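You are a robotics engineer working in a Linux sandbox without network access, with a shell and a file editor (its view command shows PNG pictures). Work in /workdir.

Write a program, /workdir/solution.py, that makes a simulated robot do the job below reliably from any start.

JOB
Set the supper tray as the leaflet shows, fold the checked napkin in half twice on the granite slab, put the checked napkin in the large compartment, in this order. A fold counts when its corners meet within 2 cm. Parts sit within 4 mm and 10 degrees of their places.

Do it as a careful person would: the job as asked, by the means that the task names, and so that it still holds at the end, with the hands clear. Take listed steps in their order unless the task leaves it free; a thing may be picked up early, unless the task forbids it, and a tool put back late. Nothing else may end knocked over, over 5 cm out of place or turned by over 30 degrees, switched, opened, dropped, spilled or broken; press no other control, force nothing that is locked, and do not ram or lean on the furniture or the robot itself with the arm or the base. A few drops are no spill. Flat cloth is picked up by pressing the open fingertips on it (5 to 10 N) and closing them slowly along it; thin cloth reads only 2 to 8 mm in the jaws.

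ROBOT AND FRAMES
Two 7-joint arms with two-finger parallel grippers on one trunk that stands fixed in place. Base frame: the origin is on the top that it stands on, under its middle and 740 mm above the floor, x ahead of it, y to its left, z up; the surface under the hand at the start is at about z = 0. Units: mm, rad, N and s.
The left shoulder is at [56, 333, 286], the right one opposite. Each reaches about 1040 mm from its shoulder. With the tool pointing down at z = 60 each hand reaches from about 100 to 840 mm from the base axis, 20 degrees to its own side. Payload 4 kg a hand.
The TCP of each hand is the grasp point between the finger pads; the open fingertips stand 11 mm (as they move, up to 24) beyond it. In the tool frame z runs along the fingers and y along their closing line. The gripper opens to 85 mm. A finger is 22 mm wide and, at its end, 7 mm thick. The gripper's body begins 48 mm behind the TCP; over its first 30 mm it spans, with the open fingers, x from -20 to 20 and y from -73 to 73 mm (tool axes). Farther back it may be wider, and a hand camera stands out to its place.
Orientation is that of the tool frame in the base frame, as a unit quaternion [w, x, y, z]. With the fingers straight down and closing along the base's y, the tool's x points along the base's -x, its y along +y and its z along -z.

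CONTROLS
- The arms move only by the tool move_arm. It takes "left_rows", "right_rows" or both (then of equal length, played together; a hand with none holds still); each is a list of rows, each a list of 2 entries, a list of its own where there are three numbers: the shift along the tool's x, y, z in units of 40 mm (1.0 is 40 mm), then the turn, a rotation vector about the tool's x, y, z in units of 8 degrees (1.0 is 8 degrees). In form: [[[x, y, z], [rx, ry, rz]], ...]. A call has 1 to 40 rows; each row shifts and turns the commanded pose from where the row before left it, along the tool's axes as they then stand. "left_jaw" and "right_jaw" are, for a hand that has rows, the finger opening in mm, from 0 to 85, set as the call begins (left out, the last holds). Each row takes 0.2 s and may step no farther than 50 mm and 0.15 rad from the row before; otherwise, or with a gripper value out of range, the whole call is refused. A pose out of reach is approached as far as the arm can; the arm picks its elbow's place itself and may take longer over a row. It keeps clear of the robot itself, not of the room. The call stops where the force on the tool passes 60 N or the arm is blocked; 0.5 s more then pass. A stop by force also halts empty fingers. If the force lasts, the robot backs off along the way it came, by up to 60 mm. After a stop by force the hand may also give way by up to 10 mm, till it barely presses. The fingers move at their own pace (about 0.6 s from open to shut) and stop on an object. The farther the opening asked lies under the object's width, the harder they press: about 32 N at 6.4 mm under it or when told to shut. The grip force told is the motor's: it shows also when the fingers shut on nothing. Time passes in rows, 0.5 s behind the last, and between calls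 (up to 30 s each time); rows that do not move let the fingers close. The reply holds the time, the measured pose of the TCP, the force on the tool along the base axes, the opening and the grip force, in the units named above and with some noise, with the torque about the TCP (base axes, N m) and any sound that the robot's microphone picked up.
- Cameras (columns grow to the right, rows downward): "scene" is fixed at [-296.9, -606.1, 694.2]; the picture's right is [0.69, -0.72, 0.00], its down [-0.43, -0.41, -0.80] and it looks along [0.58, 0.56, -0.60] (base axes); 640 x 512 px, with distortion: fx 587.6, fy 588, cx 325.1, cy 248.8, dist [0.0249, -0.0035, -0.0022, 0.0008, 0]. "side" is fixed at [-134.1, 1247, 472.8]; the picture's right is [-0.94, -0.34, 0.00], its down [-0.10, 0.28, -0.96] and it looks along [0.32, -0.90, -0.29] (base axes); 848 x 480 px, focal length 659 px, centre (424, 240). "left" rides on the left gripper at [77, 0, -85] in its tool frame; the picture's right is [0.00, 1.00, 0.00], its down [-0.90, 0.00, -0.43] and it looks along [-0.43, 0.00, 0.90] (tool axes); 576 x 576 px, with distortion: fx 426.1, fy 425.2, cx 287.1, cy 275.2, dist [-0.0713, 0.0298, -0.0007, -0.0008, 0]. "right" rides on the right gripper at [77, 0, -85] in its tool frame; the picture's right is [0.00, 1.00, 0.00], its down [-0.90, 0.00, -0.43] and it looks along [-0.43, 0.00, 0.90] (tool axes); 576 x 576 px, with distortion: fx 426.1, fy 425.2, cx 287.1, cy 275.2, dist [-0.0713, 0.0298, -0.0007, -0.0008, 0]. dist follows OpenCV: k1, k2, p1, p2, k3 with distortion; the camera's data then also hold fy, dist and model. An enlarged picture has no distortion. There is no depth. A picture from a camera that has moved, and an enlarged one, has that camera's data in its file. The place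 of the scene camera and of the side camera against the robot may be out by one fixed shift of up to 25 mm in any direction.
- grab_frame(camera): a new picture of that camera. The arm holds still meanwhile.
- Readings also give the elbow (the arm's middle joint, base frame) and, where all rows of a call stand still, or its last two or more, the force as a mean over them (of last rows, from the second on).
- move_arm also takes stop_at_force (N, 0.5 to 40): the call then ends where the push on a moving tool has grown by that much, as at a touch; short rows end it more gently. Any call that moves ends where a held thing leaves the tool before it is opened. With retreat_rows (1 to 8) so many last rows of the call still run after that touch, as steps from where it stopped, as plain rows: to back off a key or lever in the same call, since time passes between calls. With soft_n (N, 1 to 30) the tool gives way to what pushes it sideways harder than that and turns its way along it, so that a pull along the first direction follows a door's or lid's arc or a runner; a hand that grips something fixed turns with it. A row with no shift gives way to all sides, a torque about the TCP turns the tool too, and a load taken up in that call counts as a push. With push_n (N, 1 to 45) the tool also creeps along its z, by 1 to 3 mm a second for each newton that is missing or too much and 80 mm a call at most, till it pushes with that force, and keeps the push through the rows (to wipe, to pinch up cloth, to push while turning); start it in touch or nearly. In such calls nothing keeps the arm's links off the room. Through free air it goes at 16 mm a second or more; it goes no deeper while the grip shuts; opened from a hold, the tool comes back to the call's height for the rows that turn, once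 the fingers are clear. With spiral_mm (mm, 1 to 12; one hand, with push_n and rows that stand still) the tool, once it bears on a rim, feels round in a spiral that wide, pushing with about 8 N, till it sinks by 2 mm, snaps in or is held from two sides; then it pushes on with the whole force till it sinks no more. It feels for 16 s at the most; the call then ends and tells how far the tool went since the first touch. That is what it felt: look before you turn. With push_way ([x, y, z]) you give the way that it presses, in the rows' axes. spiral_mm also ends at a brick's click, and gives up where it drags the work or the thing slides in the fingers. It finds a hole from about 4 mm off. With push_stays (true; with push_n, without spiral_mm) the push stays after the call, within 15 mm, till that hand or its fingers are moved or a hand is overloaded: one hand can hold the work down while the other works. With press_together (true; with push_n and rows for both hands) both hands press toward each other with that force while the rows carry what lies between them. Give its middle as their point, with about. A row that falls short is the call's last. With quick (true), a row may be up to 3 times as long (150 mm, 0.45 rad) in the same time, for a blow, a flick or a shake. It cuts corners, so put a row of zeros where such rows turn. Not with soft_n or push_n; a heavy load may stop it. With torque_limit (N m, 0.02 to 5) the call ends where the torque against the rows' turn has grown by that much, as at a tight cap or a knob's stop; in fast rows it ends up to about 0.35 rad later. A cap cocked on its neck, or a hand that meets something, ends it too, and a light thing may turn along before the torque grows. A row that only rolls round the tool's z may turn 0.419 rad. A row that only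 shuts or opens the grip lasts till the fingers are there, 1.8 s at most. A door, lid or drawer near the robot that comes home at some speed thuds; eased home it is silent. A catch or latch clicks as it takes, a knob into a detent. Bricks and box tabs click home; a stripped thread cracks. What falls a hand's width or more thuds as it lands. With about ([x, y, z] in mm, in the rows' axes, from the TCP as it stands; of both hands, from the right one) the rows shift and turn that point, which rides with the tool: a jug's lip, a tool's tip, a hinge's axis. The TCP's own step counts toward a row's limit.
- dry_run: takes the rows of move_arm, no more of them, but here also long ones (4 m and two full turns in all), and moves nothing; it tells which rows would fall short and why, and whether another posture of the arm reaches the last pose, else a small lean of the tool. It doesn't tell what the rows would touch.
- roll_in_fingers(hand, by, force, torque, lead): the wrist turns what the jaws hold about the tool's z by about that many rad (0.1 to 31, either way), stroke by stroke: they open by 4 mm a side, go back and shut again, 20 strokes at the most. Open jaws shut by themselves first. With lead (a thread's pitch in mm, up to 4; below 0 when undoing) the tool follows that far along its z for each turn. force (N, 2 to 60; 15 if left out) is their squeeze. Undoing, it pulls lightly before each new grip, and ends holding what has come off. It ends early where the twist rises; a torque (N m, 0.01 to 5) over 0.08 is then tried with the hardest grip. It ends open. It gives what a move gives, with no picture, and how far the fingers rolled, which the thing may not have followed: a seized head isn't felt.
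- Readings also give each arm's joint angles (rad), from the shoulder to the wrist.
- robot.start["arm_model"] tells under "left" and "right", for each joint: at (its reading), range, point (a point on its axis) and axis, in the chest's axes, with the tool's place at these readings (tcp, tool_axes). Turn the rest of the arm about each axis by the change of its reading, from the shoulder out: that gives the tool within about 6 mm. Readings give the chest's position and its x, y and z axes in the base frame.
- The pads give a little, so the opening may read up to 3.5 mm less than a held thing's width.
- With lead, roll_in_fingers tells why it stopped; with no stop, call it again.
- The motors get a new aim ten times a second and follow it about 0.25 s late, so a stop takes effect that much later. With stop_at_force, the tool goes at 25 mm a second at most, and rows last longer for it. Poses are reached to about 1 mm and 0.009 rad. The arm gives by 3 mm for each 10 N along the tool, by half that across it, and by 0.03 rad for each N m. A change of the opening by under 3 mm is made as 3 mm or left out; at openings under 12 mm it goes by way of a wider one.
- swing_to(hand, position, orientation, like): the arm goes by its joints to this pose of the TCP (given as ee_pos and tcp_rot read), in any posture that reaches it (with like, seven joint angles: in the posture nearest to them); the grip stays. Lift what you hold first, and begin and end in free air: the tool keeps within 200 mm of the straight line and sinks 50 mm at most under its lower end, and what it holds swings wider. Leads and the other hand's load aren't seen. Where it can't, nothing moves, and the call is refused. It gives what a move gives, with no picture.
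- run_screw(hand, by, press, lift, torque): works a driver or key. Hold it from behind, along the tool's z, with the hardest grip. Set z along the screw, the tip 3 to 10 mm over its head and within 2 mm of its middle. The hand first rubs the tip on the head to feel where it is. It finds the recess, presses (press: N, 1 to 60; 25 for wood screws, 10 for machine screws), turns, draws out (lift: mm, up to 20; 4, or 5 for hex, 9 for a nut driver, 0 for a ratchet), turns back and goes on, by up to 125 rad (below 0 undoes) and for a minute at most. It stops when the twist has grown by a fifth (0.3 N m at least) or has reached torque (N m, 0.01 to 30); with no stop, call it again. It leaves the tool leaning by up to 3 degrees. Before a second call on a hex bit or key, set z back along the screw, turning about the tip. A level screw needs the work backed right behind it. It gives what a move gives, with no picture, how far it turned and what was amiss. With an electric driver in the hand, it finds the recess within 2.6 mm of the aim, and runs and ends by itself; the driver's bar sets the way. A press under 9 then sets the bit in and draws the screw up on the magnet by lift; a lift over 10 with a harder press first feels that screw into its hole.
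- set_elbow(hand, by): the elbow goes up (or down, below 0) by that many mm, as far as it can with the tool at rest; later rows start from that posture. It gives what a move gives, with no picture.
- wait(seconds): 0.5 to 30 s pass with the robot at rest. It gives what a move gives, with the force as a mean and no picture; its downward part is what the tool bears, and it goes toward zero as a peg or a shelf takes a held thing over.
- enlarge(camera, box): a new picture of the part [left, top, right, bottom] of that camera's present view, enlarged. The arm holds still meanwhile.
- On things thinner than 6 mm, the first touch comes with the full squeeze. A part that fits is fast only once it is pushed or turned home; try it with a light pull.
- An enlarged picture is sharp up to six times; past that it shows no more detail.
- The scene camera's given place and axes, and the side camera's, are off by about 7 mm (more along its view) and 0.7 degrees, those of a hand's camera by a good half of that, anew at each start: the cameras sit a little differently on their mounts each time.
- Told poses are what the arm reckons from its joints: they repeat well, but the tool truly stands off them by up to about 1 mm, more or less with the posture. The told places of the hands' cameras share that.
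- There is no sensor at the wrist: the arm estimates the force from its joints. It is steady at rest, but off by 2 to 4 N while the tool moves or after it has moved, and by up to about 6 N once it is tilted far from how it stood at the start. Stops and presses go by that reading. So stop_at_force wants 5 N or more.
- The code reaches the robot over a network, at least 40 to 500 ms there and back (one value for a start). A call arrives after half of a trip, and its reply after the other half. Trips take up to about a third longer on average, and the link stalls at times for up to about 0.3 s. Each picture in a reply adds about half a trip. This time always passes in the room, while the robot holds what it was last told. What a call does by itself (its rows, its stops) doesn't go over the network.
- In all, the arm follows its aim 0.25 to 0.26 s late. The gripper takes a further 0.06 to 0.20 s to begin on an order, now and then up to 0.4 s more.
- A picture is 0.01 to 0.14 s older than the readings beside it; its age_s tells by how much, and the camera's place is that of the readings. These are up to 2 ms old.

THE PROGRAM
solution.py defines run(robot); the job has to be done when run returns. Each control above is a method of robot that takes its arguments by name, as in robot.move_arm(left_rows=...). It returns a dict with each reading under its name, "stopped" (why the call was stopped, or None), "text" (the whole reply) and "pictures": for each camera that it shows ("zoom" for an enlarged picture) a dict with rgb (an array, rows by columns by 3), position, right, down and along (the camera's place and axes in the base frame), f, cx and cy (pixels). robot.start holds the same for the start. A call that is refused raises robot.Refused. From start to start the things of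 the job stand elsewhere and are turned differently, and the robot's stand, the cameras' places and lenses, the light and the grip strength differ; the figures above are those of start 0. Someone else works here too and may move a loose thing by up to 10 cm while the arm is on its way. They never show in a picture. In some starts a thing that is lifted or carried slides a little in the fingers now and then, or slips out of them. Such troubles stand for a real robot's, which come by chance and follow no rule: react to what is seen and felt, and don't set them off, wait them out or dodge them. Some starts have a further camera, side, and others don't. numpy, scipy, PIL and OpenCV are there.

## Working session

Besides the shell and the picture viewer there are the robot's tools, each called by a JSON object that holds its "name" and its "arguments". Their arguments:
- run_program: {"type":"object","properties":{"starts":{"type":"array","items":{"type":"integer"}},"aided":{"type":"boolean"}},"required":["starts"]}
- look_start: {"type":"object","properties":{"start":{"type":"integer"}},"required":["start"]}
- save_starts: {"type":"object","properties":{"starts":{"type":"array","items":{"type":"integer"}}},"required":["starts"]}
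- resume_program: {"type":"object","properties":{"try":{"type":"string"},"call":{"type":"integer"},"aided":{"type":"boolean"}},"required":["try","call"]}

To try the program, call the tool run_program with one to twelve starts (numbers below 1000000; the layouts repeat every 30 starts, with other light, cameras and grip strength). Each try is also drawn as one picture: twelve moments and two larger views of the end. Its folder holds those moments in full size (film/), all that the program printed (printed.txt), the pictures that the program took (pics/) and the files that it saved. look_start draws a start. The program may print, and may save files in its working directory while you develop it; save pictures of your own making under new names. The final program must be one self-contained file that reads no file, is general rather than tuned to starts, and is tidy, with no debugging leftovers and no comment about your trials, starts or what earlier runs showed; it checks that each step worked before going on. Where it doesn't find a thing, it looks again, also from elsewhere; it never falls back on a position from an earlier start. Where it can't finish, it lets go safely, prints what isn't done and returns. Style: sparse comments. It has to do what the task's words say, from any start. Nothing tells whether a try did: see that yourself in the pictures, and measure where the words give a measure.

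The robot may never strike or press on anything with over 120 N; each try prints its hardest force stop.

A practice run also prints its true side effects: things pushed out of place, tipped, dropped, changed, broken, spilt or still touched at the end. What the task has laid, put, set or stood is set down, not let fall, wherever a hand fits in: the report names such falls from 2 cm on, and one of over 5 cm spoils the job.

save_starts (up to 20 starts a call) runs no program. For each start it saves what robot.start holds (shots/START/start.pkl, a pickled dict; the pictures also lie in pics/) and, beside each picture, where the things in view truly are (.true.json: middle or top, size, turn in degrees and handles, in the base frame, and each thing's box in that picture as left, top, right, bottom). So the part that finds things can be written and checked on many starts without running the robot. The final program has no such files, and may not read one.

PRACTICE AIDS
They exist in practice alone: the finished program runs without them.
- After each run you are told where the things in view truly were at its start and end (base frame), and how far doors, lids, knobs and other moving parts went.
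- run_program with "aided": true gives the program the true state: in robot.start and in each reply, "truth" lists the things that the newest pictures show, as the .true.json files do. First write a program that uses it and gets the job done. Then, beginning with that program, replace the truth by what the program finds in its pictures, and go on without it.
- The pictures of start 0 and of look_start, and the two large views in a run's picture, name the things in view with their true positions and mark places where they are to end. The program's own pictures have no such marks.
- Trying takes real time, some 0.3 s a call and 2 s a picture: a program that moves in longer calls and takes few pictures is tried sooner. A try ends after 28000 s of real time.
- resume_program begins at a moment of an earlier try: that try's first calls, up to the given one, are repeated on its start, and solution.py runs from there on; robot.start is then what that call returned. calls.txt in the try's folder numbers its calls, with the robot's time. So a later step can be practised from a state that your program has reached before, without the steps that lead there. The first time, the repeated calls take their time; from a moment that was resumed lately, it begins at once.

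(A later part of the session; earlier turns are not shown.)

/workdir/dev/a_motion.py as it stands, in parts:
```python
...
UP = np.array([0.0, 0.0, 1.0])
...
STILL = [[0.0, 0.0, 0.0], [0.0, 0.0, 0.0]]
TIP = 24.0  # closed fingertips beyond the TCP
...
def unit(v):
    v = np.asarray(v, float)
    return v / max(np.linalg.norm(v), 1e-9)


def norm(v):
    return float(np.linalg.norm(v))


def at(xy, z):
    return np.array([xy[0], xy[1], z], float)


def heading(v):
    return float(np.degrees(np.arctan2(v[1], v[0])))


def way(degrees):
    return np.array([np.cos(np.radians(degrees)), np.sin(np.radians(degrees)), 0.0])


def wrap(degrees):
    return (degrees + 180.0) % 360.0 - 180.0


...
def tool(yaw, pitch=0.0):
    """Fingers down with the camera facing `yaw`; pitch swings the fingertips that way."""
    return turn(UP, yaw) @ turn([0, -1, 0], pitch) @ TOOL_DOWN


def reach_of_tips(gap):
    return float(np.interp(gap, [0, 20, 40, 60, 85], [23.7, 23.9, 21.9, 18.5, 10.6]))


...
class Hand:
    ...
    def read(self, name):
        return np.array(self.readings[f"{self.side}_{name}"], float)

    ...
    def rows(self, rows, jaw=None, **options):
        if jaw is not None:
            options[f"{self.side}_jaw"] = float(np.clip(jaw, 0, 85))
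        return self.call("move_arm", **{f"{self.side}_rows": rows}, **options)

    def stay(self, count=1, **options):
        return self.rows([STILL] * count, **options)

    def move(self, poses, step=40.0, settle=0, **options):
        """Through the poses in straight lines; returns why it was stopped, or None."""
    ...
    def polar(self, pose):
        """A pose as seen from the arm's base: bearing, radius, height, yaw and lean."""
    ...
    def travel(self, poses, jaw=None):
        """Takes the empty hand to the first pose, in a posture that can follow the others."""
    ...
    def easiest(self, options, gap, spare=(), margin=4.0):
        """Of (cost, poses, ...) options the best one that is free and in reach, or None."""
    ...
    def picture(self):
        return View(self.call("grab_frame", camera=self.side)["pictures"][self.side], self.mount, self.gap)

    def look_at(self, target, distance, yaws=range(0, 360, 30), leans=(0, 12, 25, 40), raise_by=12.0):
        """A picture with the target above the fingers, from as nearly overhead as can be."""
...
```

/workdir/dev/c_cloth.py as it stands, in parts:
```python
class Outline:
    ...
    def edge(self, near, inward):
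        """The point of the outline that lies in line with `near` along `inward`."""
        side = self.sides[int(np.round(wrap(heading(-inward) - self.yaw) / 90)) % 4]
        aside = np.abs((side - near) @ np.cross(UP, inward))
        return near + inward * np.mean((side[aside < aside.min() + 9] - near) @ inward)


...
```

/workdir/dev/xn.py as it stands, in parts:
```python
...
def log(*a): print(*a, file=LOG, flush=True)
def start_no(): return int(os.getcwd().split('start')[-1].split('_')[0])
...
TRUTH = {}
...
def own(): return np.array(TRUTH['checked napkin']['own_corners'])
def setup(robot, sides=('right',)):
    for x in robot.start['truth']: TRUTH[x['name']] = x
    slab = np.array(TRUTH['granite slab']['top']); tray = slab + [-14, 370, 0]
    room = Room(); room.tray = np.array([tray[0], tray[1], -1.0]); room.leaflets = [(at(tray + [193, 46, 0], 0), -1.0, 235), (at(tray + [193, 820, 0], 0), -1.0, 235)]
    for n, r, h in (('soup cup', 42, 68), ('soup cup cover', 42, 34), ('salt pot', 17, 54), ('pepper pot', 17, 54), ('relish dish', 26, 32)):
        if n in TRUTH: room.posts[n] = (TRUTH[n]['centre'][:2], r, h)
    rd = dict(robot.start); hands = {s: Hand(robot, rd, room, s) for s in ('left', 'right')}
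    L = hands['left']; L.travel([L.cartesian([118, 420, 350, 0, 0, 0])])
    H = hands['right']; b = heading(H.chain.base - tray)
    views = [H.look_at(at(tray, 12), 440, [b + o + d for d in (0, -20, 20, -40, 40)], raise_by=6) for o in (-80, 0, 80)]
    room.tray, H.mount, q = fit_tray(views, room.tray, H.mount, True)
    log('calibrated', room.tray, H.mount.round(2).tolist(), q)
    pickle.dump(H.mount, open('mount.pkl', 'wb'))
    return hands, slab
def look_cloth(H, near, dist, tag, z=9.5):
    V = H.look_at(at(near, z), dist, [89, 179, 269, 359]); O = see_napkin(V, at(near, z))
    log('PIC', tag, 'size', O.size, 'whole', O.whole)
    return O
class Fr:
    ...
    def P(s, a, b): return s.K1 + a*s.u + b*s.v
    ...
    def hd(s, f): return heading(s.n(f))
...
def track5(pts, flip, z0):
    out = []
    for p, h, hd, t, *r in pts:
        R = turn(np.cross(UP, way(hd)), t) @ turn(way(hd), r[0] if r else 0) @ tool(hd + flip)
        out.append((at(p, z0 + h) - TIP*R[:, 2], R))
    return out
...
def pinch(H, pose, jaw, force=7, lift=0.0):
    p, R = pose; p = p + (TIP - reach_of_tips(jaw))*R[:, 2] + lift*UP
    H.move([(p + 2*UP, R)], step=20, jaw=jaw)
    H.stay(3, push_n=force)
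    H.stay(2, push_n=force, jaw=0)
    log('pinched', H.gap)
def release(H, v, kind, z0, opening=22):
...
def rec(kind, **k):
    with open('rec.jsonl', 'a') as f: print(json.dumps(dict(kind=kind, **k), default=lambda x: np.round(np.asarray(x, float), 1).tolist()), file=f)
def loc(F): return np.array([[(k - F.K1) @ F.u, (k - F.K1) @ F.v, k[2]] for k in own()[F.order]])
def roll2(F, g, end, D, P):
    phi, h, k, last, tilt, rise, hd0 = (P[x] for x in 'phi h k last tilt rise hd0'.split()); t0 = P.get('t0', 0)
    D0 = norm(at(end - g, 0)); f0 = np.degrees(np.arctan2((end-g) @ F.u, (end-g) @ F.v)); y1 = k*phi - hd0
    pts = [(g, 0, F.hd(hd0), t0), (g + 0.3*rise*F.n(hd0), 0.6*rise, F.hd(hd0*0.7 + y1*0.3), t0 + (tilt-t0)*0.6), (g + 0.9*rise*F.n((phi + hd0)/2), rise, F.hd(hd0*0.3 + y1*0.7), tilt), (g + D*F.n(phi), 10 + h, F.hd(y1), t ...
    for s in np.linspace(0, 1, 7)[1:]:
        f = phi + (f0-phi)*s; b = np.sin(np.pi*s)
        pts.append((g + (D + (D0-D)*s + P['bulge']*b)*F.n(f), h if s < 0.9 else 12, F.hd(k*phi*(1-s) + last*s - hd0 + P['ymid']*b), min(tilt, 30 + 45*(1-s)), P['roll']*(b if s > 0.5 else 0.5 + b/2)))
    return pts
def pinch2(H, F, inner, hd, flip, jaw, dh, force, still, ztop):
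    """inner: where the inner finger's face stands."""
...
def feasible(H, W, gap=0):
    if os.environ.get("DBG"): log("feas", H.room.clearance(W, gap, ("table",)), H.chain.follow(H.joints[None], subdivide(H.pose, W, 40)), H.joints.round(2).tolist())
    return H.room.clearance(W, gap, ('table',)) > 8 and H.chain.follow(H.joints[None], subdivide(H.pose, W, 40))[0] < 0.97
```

```bash
cd /workdir; cat tmp/mock.py | head -80; cat tmp/mk.sh tmp/build.sh tmp/runm.py; sed -n 1,60p dev/x15.py | cut -c1-220 | sed -n 18,36p
```

```text
import pickle,sys,os,importlib.util,numpy as np,json,cv2,time
from scipy.spatial.transform import Rotation
spec=importlib.util.spec_from_file_location('solution','/workdir/solution.py')
os.makedirs('/workdir/tmp/mk_start%s'%sys.argv[1],exist_ok=True); os.chdir('/workdir/tmp/mk_start%s'%sys.argv[1]); open('log.txt','w').close()
S=importlib.util.module_from_spec(spec); spec.loader.exec_module(S)
class Robot:
    class Refused(Exception): pass
    def __init__(s,n):
        s.start=pickle.load(open('/workdir/shots/%d/start.pkl'%(n%30),'rb')); s.r=dict(s.start); s.ch={h:S.Chain(s.start,h) for h in('left','right')}; s.n=0
        s.t0=[t for c in ('right','left','scene') for t in json.load(open('/workdir/shots/%d/pics/000_%s.true.json'%(n%30,c)))['things']]
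        s.c=np.array([t for t in s.t0 if t['name']=='checked napkin'][0]['own_corners']); s.start['truth']=s.truth(); s.rows=0
    def truth(s):
        out=[dict(t) for t in s.t0]
        for t in out:
            if t['name']=='checked napkin': t['own_corners']=s.c.tolist()
        return out
    def out(s,text=''):
        s.r.update(text=text,stopped=None,truth=s.truth()); return dict(s.r)
    def put(s,h,p,R,q):
        x,y,z,w=Rotation.from_matrix(R).as_quat(); s.r[h+'_ee_pos']=p.round(1).tolist(); s.r[h+'_tcp_rot']=[w,x,y,z]; s.r[h+'_joint angles']=q.tolist()
    def move_arm(s,**k):
        for h in('left','right'):
            if h+'_rows' not in k: continue
            p=np.array(s.r[h+'_ee_pos'])
            if h+'_jaw' in k:
                if s.r[h+'_finger_gap']>5 and k[h+'_jaw']<5: s.g=p
                if s.r[h+'_finger_gap']<5 and k[h+'_jaw']>5 and p[2]<80:
                    d=(p-s.g)[:2]; ax=int(abs(d[1])>abs(d[0])); sg=np.sign(d[ax]); c=s.c.copy()
                    if s.n<2:
                        for i in range(4):
                            if (c[i,ax]-c[:,ax].mean())*sg<0:
                                j=min((j for j in range(4) if (c[j,ax]-c[:,ax].mean())*sg>0),key=lambda j:abs(c[j,1-ax]-c[i,1-ax])); s.c[i]=c[j]
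                        s.c[:,ax]-=20*sg
                    s.n+=1
                s.r[h+'_finger_gap']=max(k[h+'_jaw'],4.0)
            w,x,y,z=s.r[h+'_tcp_rot']; R=Rotation.from_quat([x,y,z,w]).as_matrix(); q=np.array([s.r[h+'_joint angles']])
            assert 1<=len(k[h+'_rows'])<=40
            for d,r in k[h+'_rows']:
                assert np.linalg.norm(d)*40<=50 and np.linalg.norm(r)*8<=8.6; s.rows+=1
                p=p+R@np.array(d)*40; R=R@Rotation.from_rotvec(np.radians(8*np.array(r))).as_matrix(); q,_,_=s.ch[h].approach(q,(p,R),3)
            s.put(h,p,R,q[0])
        return s.out()
    def swing_to(s,hand,position,orientation,like):
        w,x,y,z=orientation; s.put(hand,np.array(position),Rotation.from_quat([x,y,z,w]).as_matrix(),np.array(like)); return s.out()
    def grab_frame(s,camera): return {'pictures':{camera:s.start['pictures'].get(camera)},'truth':s.truth(),'text':''}
    def enlarge(s,camera,box): return {'pictures':{'zoom':s.start['pictures'].get(camera)},'truth':s.truth(),'text':''}
R=Robot(int(sys.argv[1]))
def fake(view,near,half=270):
    c=R.c.copy(); lo,hi=c.min(0),c.max(0); mid=np.array([t for t in R.t0 if t['name']=='granite slab'][0]['top'])
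    for ax in (0,1):
        if hi[ax]-lo[ax]<100:
            if lo[ax]>mid[ax]: lo[ax]=hi[ax]-157
            else: hi[ax]=lo[ax]+157
    ce=(lo+hi)/2; sz=(hi-lo)/2
    O=S.Outline(ce,0,[np.array([ce+sz[k%2]*S.way(90*k)+t*S.way(90*k+90) for t in np.arange(-sz[1-k%2]+12,sz[1-k%2]-12,3)]) for k in range(4)]); O.whole=True; return O
S.see_napkin=fake; S.fit_tray=lambda v,p,m,c,**k:(p,m,1.0)
t=time.time(); S.run(R); print('cpu %.1f rows %d'%(time.time()-t,R.rows),end=' ')
#!/bin/bash
cd /workdir; for s in "$@"; do echo -n "$s: "; python3 tmp/mock.py $s 2>&1 | tail -3 | tr '\n' ' ' | cut -c1-400; grep -E "^(variant|LOC (one|two|end|unre|miss))|swing" tmp/mk_start$s/log.txt | sed -E 's/^[0-9.]+ swing.*/swing/; s/\[\[.*//' | cut -c1-50 | tr '\n' ';'; echo; done
#!/bin/bash
cd /workdir; cat dev/a_motion.py dev/b_view.py dev/c_cloth.py dev/xn.py dev/$1.py > solution.py
import sys,glob; sys.path.insert(0,'/workdir/tmp')
from mont import mont
import cv2
# usage: runm.py run starts(comma) indices(comma) size
run,starts,idx,size=sys.argv[1],sys.argv[2].split(','),[int(i) for i in sys.argv[3].split(',')],int(sys.argv[4])
cols=int(sys.argv[5]) if len(sys.argv)>5 else len(idx)
fs=[];L=[]
for s in starts:
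    g=sorted(f for f in glob.glob(f'/workdir/runs/{run}_start{s}/pics/*.png') if '/000_' not in f)
    for i in idx:
        try: im=cv2.imread(g[i])
        except IndexError: im=cv2.imread(g[-1])*0
        fs.append(cv2.resize(im,(size,size*im.shape[0]//im.shape[1]),interpolation=cv2.INTER_AREA)); L.append(f'{s}:{i}')
mont(fs,'/workdir/tmp/m1.png',cols,1.0,L)
    if H.gap < 1.2: H.stay(1, jaw=jaw); log('LOC missed'); return False
    if H.move(W[2:5], step=25): log('LOC slipped'); return False
    F.note('mid')
    W = path(target(), tilt, fl)
    H.move(W[4:], step=25); F.note('held')
    release(H, F.v, rel, z)
    return True
def sweeps(H, F, strokes, z):
    hd = heading(F.v)
    def path(f):
        R = tool(hd + f); out = []
        for a, b in strokes:
            out += [(at(a, z + 45) + TIP*UP, R), (at(a, z) + TIP*UP, R), (at(b, z) + TIP*UP, R), (at(b, z + 45) + TIP*UP, R)]
        return out
    b = H.easiest([(0, path(f)) for f in (90, -90)], 0, spare=('table',))
    if b is None: log('LOC unreachable sweep'); return
    H.travel(b[1], jaw=0)
    for i in range(len(strokes)):
        H.move(b[1][4*i:4*i + 4], step=22, jaw=0); F.note('swept')
```

```bash
cd /workdir; cat >> dev/xn.py <<'E'
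def errs(F, tag, **k):
    L = loc(F); log('LOC', tag, L[:, :2].round().astype(int).tolist(), 'top', int(TRUTH['checked napkin']['top_z']), (L[0]-L[2])[:2].round().astype(int).tolist(), (L[1]-L[3])[:2].round().astype(int).tolist(),
        'sp', int(max(norm((a-b)[:2]) for a, b in combinations(L, 2))), k or ''); rec(tag, K=L, **k); return L
def rub(H, p, d, force, z=10.5, jaw=0):
    d = at(d, 0); hd = heading(d)
    path = lambda f: [(at(p, z + 45 + TIP), tool(hd + f)), (at(p, z + 3 + TIP), tool(hd + f)), (at(p + d, z + TIP), tool(hd + f)), (at(p + d, z + 45 + TIP), tool(hd + f))]
    b = H.easiest([(abs(H.polar(path(f)[0])[3] - H.polar(H.pose)[3])/900, path(f)) for f in (0, 90, 180, -90)], jaw, spare=('table',))
    if b is None: log('LOC unreachable rub'); return
    W = b[1]; H.travel(W, jaw=jaw); H.move(W[1:2], step=25); H.stay(3, push_n=force); q, R = H.pose
    H.move([(q + d, R)], step=6, push_n=force, settle=1); q, R = H.pose
    H.move([(q + 45*UP, R)], step=25)
def straddle(H, pose, jaw, force):
    p, R = pose; p = p + (TIP - reach_of_tips(jaw))*R[:, 2]
    H.move([(p + 2*UP, R)], step=20, jaw=jaw, settle=1); H.stay(3, push_n=force)
    gs = [jaw] + [g for g in np.arange(jaw - 12, 13, -12)] + [0]
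    for g0, g1 in zip(gs, gs[1:]):
        H.rows([[[0, 0, -(reach_of_tips(g1) - reach_of_tips(g0))/40], [0, 0, 0]], STILL], jaw=g1, push_n=force)
    log('pinched', H.gap)
E
cat > dev/x17.py <<'E'
# a (or depth), jaw, over, hd0, still, last
G1 = [(74, 36, 0, 0, 0, -15), (74, 36, 0, 0, 0, -8), (84, 38, 0, 0, 1, -8), (30, 42, -1, 35, 0, -15), (0, 44, 0, 45, 0, -12), (0, 44, 6, 45, 0, -12),
      (0, 52, -4, 45, 0, -12), (0, 44, 0, 45, 1, -12), (0, 40, 12, 45, 0, -12), (45, 40, -1, 22, 0, -8), (20, 66, 0, 45, 'S', -12), (74, 38, -1, 10, 0, -8)]
# a, jaw, over, hd0, still, dh, force
G2 = [(45, 40, -1, 0, 0, 1.4, 7), (45, 44, -3, 0, 1, 2, 7), (45, 44, -3, 0, 1, 2, 12), (45, 48, -4, 0, 1, 2.8, 7), (0, 52, -3, 45, 1, 2, 9), (20, 66, 0, 45, 'S', 0, 9)]
BASE = dict(phi=24, short=.96, rise=45, h=20, k=2, last=-15, tilt=38, bulge=0, ymid=0, roll=0, step=25)
def option(slab): return [1, 2, 0, 3] if slab[1] < -700 else [3, 0, 2, 1] if slab[1] < -400 else [0, 1, 3, 2]
def fold(H, F, O, grip, dh, force, P, target, z, check):
    a, jaw, over, hd0, still = grip; n = F.n(hd0); S = still == 'S'
    if S: g = F.K1 + a*n; held = g + 11*n; still = 0
    else:
        e = at(O.edge(F.P(a, 0), F.v), 0) if a else F.K1
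        inner = e + (jaw + over)*n; held = inner + 2*n; g = inner - jaw/2*n*(1 - 0.85*still)
    m, aa = (held - F.K1) @ F.v, (held - F.K1) @ F.u
    def plan(t, fl, goal):
        phi = np.radians(P['phi']); D = 2*((161.5 - m)*np.cos(phi) - aa*np.sin(phi))*P['short']
        return track5(roll2(F, g, goal + aa*F.u - m*F.v + 10*(F.v if not hd0 else F.n(-hd0)), D, dict(P, tilt=t, hd0=hd0)), fl, z)
    pre = lambda W: [(W[0][0] + 50*UP, W[0][1])] + W
    b = H.easiest([(0.02*(45 - t), pre(plan(t, f, target())), f, t) for t in (38, 30, 22) for f in ((0, 180) if S else (90, -90))], jaw, spare=('table',))
    if b is None: log('LOC unreachable'); return False
    _, W, fl, t = b; H.travel(W, jaw=jaw)
    if S: straddle(H, W[1], jaw, force)
    elif still or dh: pinch2(H, F, inner, F.hd(hd0), fl, jaw, dh, force, still, z)
    else: pinch(H, W[1], jaw)
    H.picture(); home = H.pose; gap = H.gap; errs(F, 'shut', gap=gap, t=t)
    if check:
        H.move([(home[0] + 40*UP + 15*n, home[1])], step=20); L = loc(F); log('LOC lifted', L[:, 2].round().tolist())
    if gap < 1.2 or check and min(L[0, 2], L[2, 2]) < 15:
        H.move([(home[0] + 4*UP, home[1])], step=20); H.stay(1, jaw=jaw + 10); H.move([(home[0] + 60*UP, home[1])]); return False
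    W = plan(t, fl, target())
    if not feasible(H, W): W = b[1][1:]; log('LOC kept plan')
    if H.move(W[1 + bool(check):], step=25): log('LOC slipped')
    errs(F, 'held'); release(H, F.v, 0, z); return True
def carry(H, F, tray, d, jaw, force):
    K = own(); c = at(K.mean(0), 0); mid = at(TRUTH['checked napkin']['centre'], 0) if 'centre' in TRUTH['checked napkin'] else at(TRUTH['checked napkin']['top'], 0)
    n = way(45 + 90*np.round((heading(mid - c) - 45)/90)); c = c + n*min(0, ((K - c) @ n).min())*0.5
    box = at(tray, 0) + [-56, 31, 0]; options = []
    for k, f in product((-135, 135, 45, -45), (0, 180)):
        n2 = way(k); g = c + d*n; g2 = box - (115 - d)*n2; spin = wrap(k - heading(n)); R = lambda s: tool(heading(n) + f + s*spin); Z = lambda p, h: at(p, h + TIP)
        W = [(Z(g, 60), R(0)), (Z(g, 8), R(0)), (Z(g + 20*n, 80), R(0)), (Z(g + 70*n, 180), R(0)), (Z(g + 110*n, 270), R(0)), (Z((g + 110*n + g2 + 190*n2)/2, 270), R(.5)), (Z(g2 + 190*n2, 260), R(1)), (Z(g2 + 170*n2, 205), R(1)), (Z(g2 + 100*n2, 130), R(1)), (Z(g2 + 45*n2, 60), R(1)), (Z(g2 + 15*n2, 25), R(1)), (Z(g2, 13), R(1))]
        options.append((abs(spin)/600, W))
    b = H.easiest(options, 30, spare=('table', 'tray'))
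    if b is None: log('LOC unreachable carry'); return
    W = b[1]; H.travel(W, jaw=jaw); straddle(H, W[1], jaw, force); H.picture(); errs(F, 'c-shut', gap=H.gap)
    H.move(W[2:4], step=25); log('LOC lifted', loc(F)[:, 2].round().tolist())
    if H.move(W[4:], step=25): log('LOC slipped')
    errs(F, 'c-held'); H.stay(1, jaw=30); p, R = H.pose; H.move([(p + 70*UP, R)], step=20)
    H.look_at(at(box, 10), 330); errs(F, 'c-end', off=(at(TRUTH['checked napkin'].get('centre', TRUTH['checked napkin'].get('top')), 0) - box)[:2].round().tolist())
def run(robot):
    hands, slab = setup(robot); H = hands['right']; s = start_no(); i = (s//30) % 12
    log('LOC variant', G1[i]); order = option(slab)
    O = look_cloth(H, slab, 520, 'flat')
    K = own()[order]; u = unit(at(K[1]-K[0], 0)); v = at(K[2]-K[0], 0); v = unit(v - (v @ u)*u); F = Fr(K[0], u, v, order)
    if not fold(H, F, O, G1[i][:5], 0, 7, dict(BASE, last=G1[i][5]), lambda: at(own()[order[2]], 0), 9.5, False): return
    look_cloth(H, slab + 70*v, 470, 'one', 10.5); errs(F, 'one')
    force, back = (5, 8)[i % 2], (45, 90)[i//2 % 2]
    for j in (1, 0, 1, 0):
        K = own()[order]; d = at(K[j + 2] - K[j], 0) - (2*u if j == 0 else 0*u)
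        if norm(d) < 5: continue
        ear = norm(d) > 40 and d @ v > 0
        rub(H, at(K[j], 0) + (14*unit(d) if ear else (35 - 70*j)*u - back*v), d*(0.8 if ear else 1), force)
        errs(F, 'rub', j=j, ear=bool(ear), f=force, back=back)
    for trial in range(3):
        O = look_cloth(H, slab + 70*v, 470, 'again', 10.5); K1, K2, K3, K4 = own()[order]
        if max(norm(K1 - K3), norm(K2 - K4)) > 40: return
        v2 = unit(at(K4-K3, 0)); u2 = unit(-v - (-v @ v2)*v2); G = Fr(K3, u2, v2, order); g2 = G2[(i + 2*trial + trial//2) % 6]; log('LOC second', g2)
        if fold(H, G, O, g2[:5], g2[5], g2[6], dict(BASE, phi=20, short=.85, h=25, last=-8), lambda: at(own()[[order[1], order[3]]].mean(0), 0), 10.5 if g2[4] != 'S' else 8, True): break
    else: return
    look_cloth(H, at(own().mean(0), 0) + 80*u2 - 80*v2, 380, 'two', 12); L = errs(G, 'two')
    if max(norm(a - b) for a, b in combinations(L, 2)) < 70: carry(H, G, H.room.tray, *[(20, 70, 9), (26, 80, 9), (14, 60, 9)][i % 3])
E
tmp/build.sh x17; cat shots/3/pics/000_right.true.json | python3 -c "
import json,sys
for t in json.load(sys.stdin)['things']:
    if 'napkin' in t['name']: print(t)"; for s in 4323 4443 4623; do python3 tmp/mock.py $s 2>&1 | tail -3; grep -E "^LOC" tmp/mk_start$s/log.txt | cut -c1-60 | tr '\n' ';'; echo; done
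```

```text
{'name': 'checked napkin', 'centre': [371.0, -594.0, 8.0], 'corners': [[202.0, -746.0, 9.0], [525.0, -759.0, 9.0], [532.0, -436.0, 9.0], [209.0, -422.0, 9.0]], 'top_z': 11.0, 'own_corners': [[209.0, -422.0, 9.0], [202.0, -746.0, 9.0], [525.0, -759.0, 9.0], [532.0, -436.0, 9.0]], 'lies_open': 1.0, 'box': [-20, -33, 391, 323]}
cpu 1.8 rows 352 LOC variant (74, 36, 0, 0, 0, -15);LOC shut [[0, 0], [323, 0], [-7, 323], [316, 324]] top 11 [7;LOC held [[0, 0], [323, 0], [-7, 323], [316, 324]] top 11 [7;LOC one [[-6, 303], [317, 304], [-6, 303], [317, 304]] top 1;LOC second (45, 40, -1, 0, 0, 1.4, 7);LOC shut [[0, 0], [0, 323], [0, 0], [0, 323]] top 11 [0, 0] ;LOC lifted [9.0, 9.0, 9.0, 9.0];LOC second (45, 44, -3, 0, 1, 2, 12);LOC shut [[0, 0], [0, 323], [0, 0], [0, 323]] top 11 [0, 0] ;LOC lifted [9.0, 9.0, 9.0, 9.0];LOC second (20, 66, 0, 45, 'S', 0, 9);LOC shut [[0, 0], [0, 323], [0, 0], [0, 323]] top 11 [0, 0] ;LOC lifted [9.0, 9.0, 9.0, 9.0];
cpu 0.5 rows 127 LOC variant (0, 44, 0, 45, 0, -12);LOC unreachable;
cpu 0.6 rows 127 LOC variant (20, 66, 0, 45, 'S', -12);LOC unreachable;
```

```bash
cd /workdir; python3 - <<'E'
s=open('dev/x17.py').read()
s=s.replace("for t in (38, 30, 22) for f in ((0, 180)","for t in (38, 30, 22, 14, 6) for f in ((0, 180)")
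open('dev/x17.py','w').write(s)
E
tmp/build.sh x17; sed -i 's/s.c\[:,ax\]-=20\*sg/s.c[:,ax]-=20*sg/; s/def out(s,text=..):/def out(s,text=""):\n        s.c[:,2]=30 if os.environ.get("UP") else s.c[:,2]/' tmp/mock.py; for s in 4323 4413 4443 4593 4623; do UP=1 python3 tmp/mock.py $s 2>&1 | tail -3; grep -E "^LOC (var|shut|unre|sec|c-|two|kept)" tmp/mk_start$s/log.txt | sed -E 's/\[\[.*\]\] top.* sp [0-9]+//' | tr '\n' ';'; echo; done
```

```text
cpu 2.2 rows 384 LOC variant (74, 36, 0, 0, 0, -15);LOC shut  {'gap': 4.0, 't': 38};LOC second (45, 40, -1, 0, 0, 1.4, 7);LOC shut  {'gap': 4.0, 't': 22};LOC two  ;LOC c-shut  {'gap': 4.0};LOC c-held  ;LOC c-end  {'off': [70.0, -402.0]};
cpu 2.1 rows 383 LOC variant (30, 42, -1, 35, 0, -15);LOC shut  {'gap': 4.0, 't': 14};LOC second (45, 48, -4, 0, 1, 2.8, 7);LOC shut  {'gap': 4.0, 't': 22};LOC two  ;LOC c-shut  {'gap': 4.0};LOC c-held  ;LOC c-end  {'off': [70.0, -402.0]};
cpu 0.6 rows 127 LOC variant (0, 44, 0, 45, 0, -12);LOC unreachable;
cpu 2.0 rows 383 LOC variant (45, 40, -1, 22, 0, -8);LOC shut  {'gap': 4.0, 't': 22};LOC second (45, 48, -4, 0, 1, 2.8, 7);LOC shut  {'gap': 4.0, 't': 22};LOC two  ;LOC c-shut  {'gap': 4.0};LOC c-held  ;LOC c-end  {'off': [70.0, -402.0]};
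cpu 1.9 rows 401 LOC variant (20, 66, 0, 45, 'S', -12);LOC shut  {'gap': 4.0, 't': 14};LOC second (0, 52, -3, 45, 1, 2, 9);LOC shut  {'gap': 4.0, 't': 38};LOC two  ;LOC c-shut  {'gap': 4.0};LOC c-held  ;LOC c-end  {'off': [70.0, -402.0]};
```

```bash
cd /workdir; python3 - <<'E'
import json,glob
for n in range(30):
    T={}
    for f in glob.glob(f'shots/{n}/pics/*.true.json'):
        for t in json.load(open(f))['things']: T[t['name']]=t
    s=T['granite slab']['top']
    L=[(k,{a:b for a,b in t.items() if a not in('name','box')}) for k,t in T.items() if 'leaf' in k or 'card' in k or 'sheet' in k]
    if n in(3,4,5,12,22,26,27,29,23): print(n,s,L)
print(list(T))
E
```

```text
3 [371.0, -593.0, 8.0] [('leaflet', {'centre': [646.0, -178.0, 133.0], 'size': [420.0, 193.0, 265.0], 'yaw': -91.0, 'tilt': 0, 'foot_top_z': [0.0, 265.0]})]
4 [371.0, -593.0, 8.0] [('leaflet', {'centre': [646.0, -178.0, 133.0], 'size': [420.0, 193.0, 265.0], 'yaw': -91.0, 'tilt': 0, 'foot_top_z': [0.0, 265.0]})]
5 [371.0, -593.0, 8.0] [('leaflet', {'centre': [646.0, -178.0, 133.0], 'size': [420.0, 193.0, 265.0], 'yaw': -91.0, 'tilt': 0, 'foot_top_z': [0.0, 265.0]})]
12 [371.0, -593.0, 8.0] [('leaflet', {'centre': [646.0, -178.0, 133.0], 'size': [420.0, 193.0, 265.0], 'yaw': -91.0, 'tilt': 0, 'foot_top_z': [0.0, 265.0]})]
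22 [371.0, -593.0, 8.0] [('leaflet', {'centre': [646.0, -178.0, 133.0], 'size': [420.0, 193.0, 265.0], 'yaw': -91.0, 'tilt': 0, 'foot_top_z': [0.0, 265.0]})]
23 [371.0, -523.0, 8.0] [('leaflet', {'centre': [646.0, -107.0, 133.0], 'size': [420.0, 193.0, 265.0], 'yaw': -91.0, 'tilt': 0, 'foot_top_z': [0.0, 265.0]})]
26 [371.0, -593.0, 8.0] [('leaflet', {'centre': [646.0, -178.0, 133.0], 'size': [420.0, 193.0, 265.0], 'yaw': -91.0, 'tilt': 0, 'foot_top_z': [0.0, 265.0]})]
27 [371.0, -593.0, 8.0] [('leaflet', {'centre': [646.0, -178.0, 133.0], 'size': [420.0, 193.0, 265.0], 'yaw': -91.0, 'tilt': 0, 'foot_top_z': [0.0, 265.0]})]
29 [371.0, -593.0, 8.0] [('leaflet', {'centre': [646.0, -178.0, 133.0], 'size': [420.0, 193.0, 265.0], 'yaw': -91.0, 'tilt': 0, 'foot_top_z': [0.0, 265.0]})]
['soup cup', 'soup cup cover', 'salt pot', 'pepper pot', 'relish dish', 'beech soup spoon', 'checked napkin', 'granite slab', 'large compartment', 'supper tray', 'leaflet', 'empanada', 'walnut board']
```

```bash
cd /workdir; sed -i "s/room.leaflets = \[(at(tray + \[193, 46, 0\], 0), -1.0, 235)/room.leaflets = [(at(np.array(TRUTH['leaflet']['centre']) - [96, -2, 0], 0), -1.0, 212) if 'leaflet' in TRUTH else (at(tray + [193, 46, 0], 0), -1.0, 232)/" dev/xn.py; tmp/build.sh x17; for s in 4443 4473 4503 4533 4563; do UP=1 python3 tmp/mock.py $s 2>&1 | tail -3; grep -E "^LOC (var|shut|unre|sec|kept)" tmp/mk_start$s/log.txt | sed -E 's/\[\[.*\]\] top.* sp [0-9]+//' | tr '\n' ';'; echo; done
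```

```text
cpu 2.0 rows 395 LOC variant (0, 44, 0, 45, 0, -12);LOC shut  {'gap': 4.0, 't': 14};LOC second (0, 52, -3, 45, 1, 2, 9);LOC shut  {'gap': 4.0, 't': 38};
cpu 1.8 rows 384 LOC variant (0, 44, 6, 45, 0, -12);LOC shut  {'gap': 4.0, 't': 14};LOC second (20, 66, 0, 45, 'S', 0, 9);LOC shut  {'gap': 4.0, 't': 38};
cpu 1.8 rows 387 LOC variant (0, 52, -4, 45, 0, -12);LOC shut  {'gap': 4.0, 't': 14};LOC second (45, 40, -1, 0, 0, 1.4, 7);LOC shut  {'gap': 4.0, 't': 22};
cpu 1.9 rows 397 LOC variant (0, 44, 0, 45, 1, -12);LOC shut  {'gap': 4.0, 't': 14};LOC second (45, 44, -3, 0, 1, 2, 7);LOC shut  {'gap': 4.0, 't': 22};
cpu 1.8 rows 384 LOC variant (0, 40, 12, 45, 0, -12);LOC shut  {'gap': 4.0, 't': 14};LOC second (45, 44, -3, 0, 1, 2, 12);LOC shut  {'gap': 4.0, 't': 22};
```

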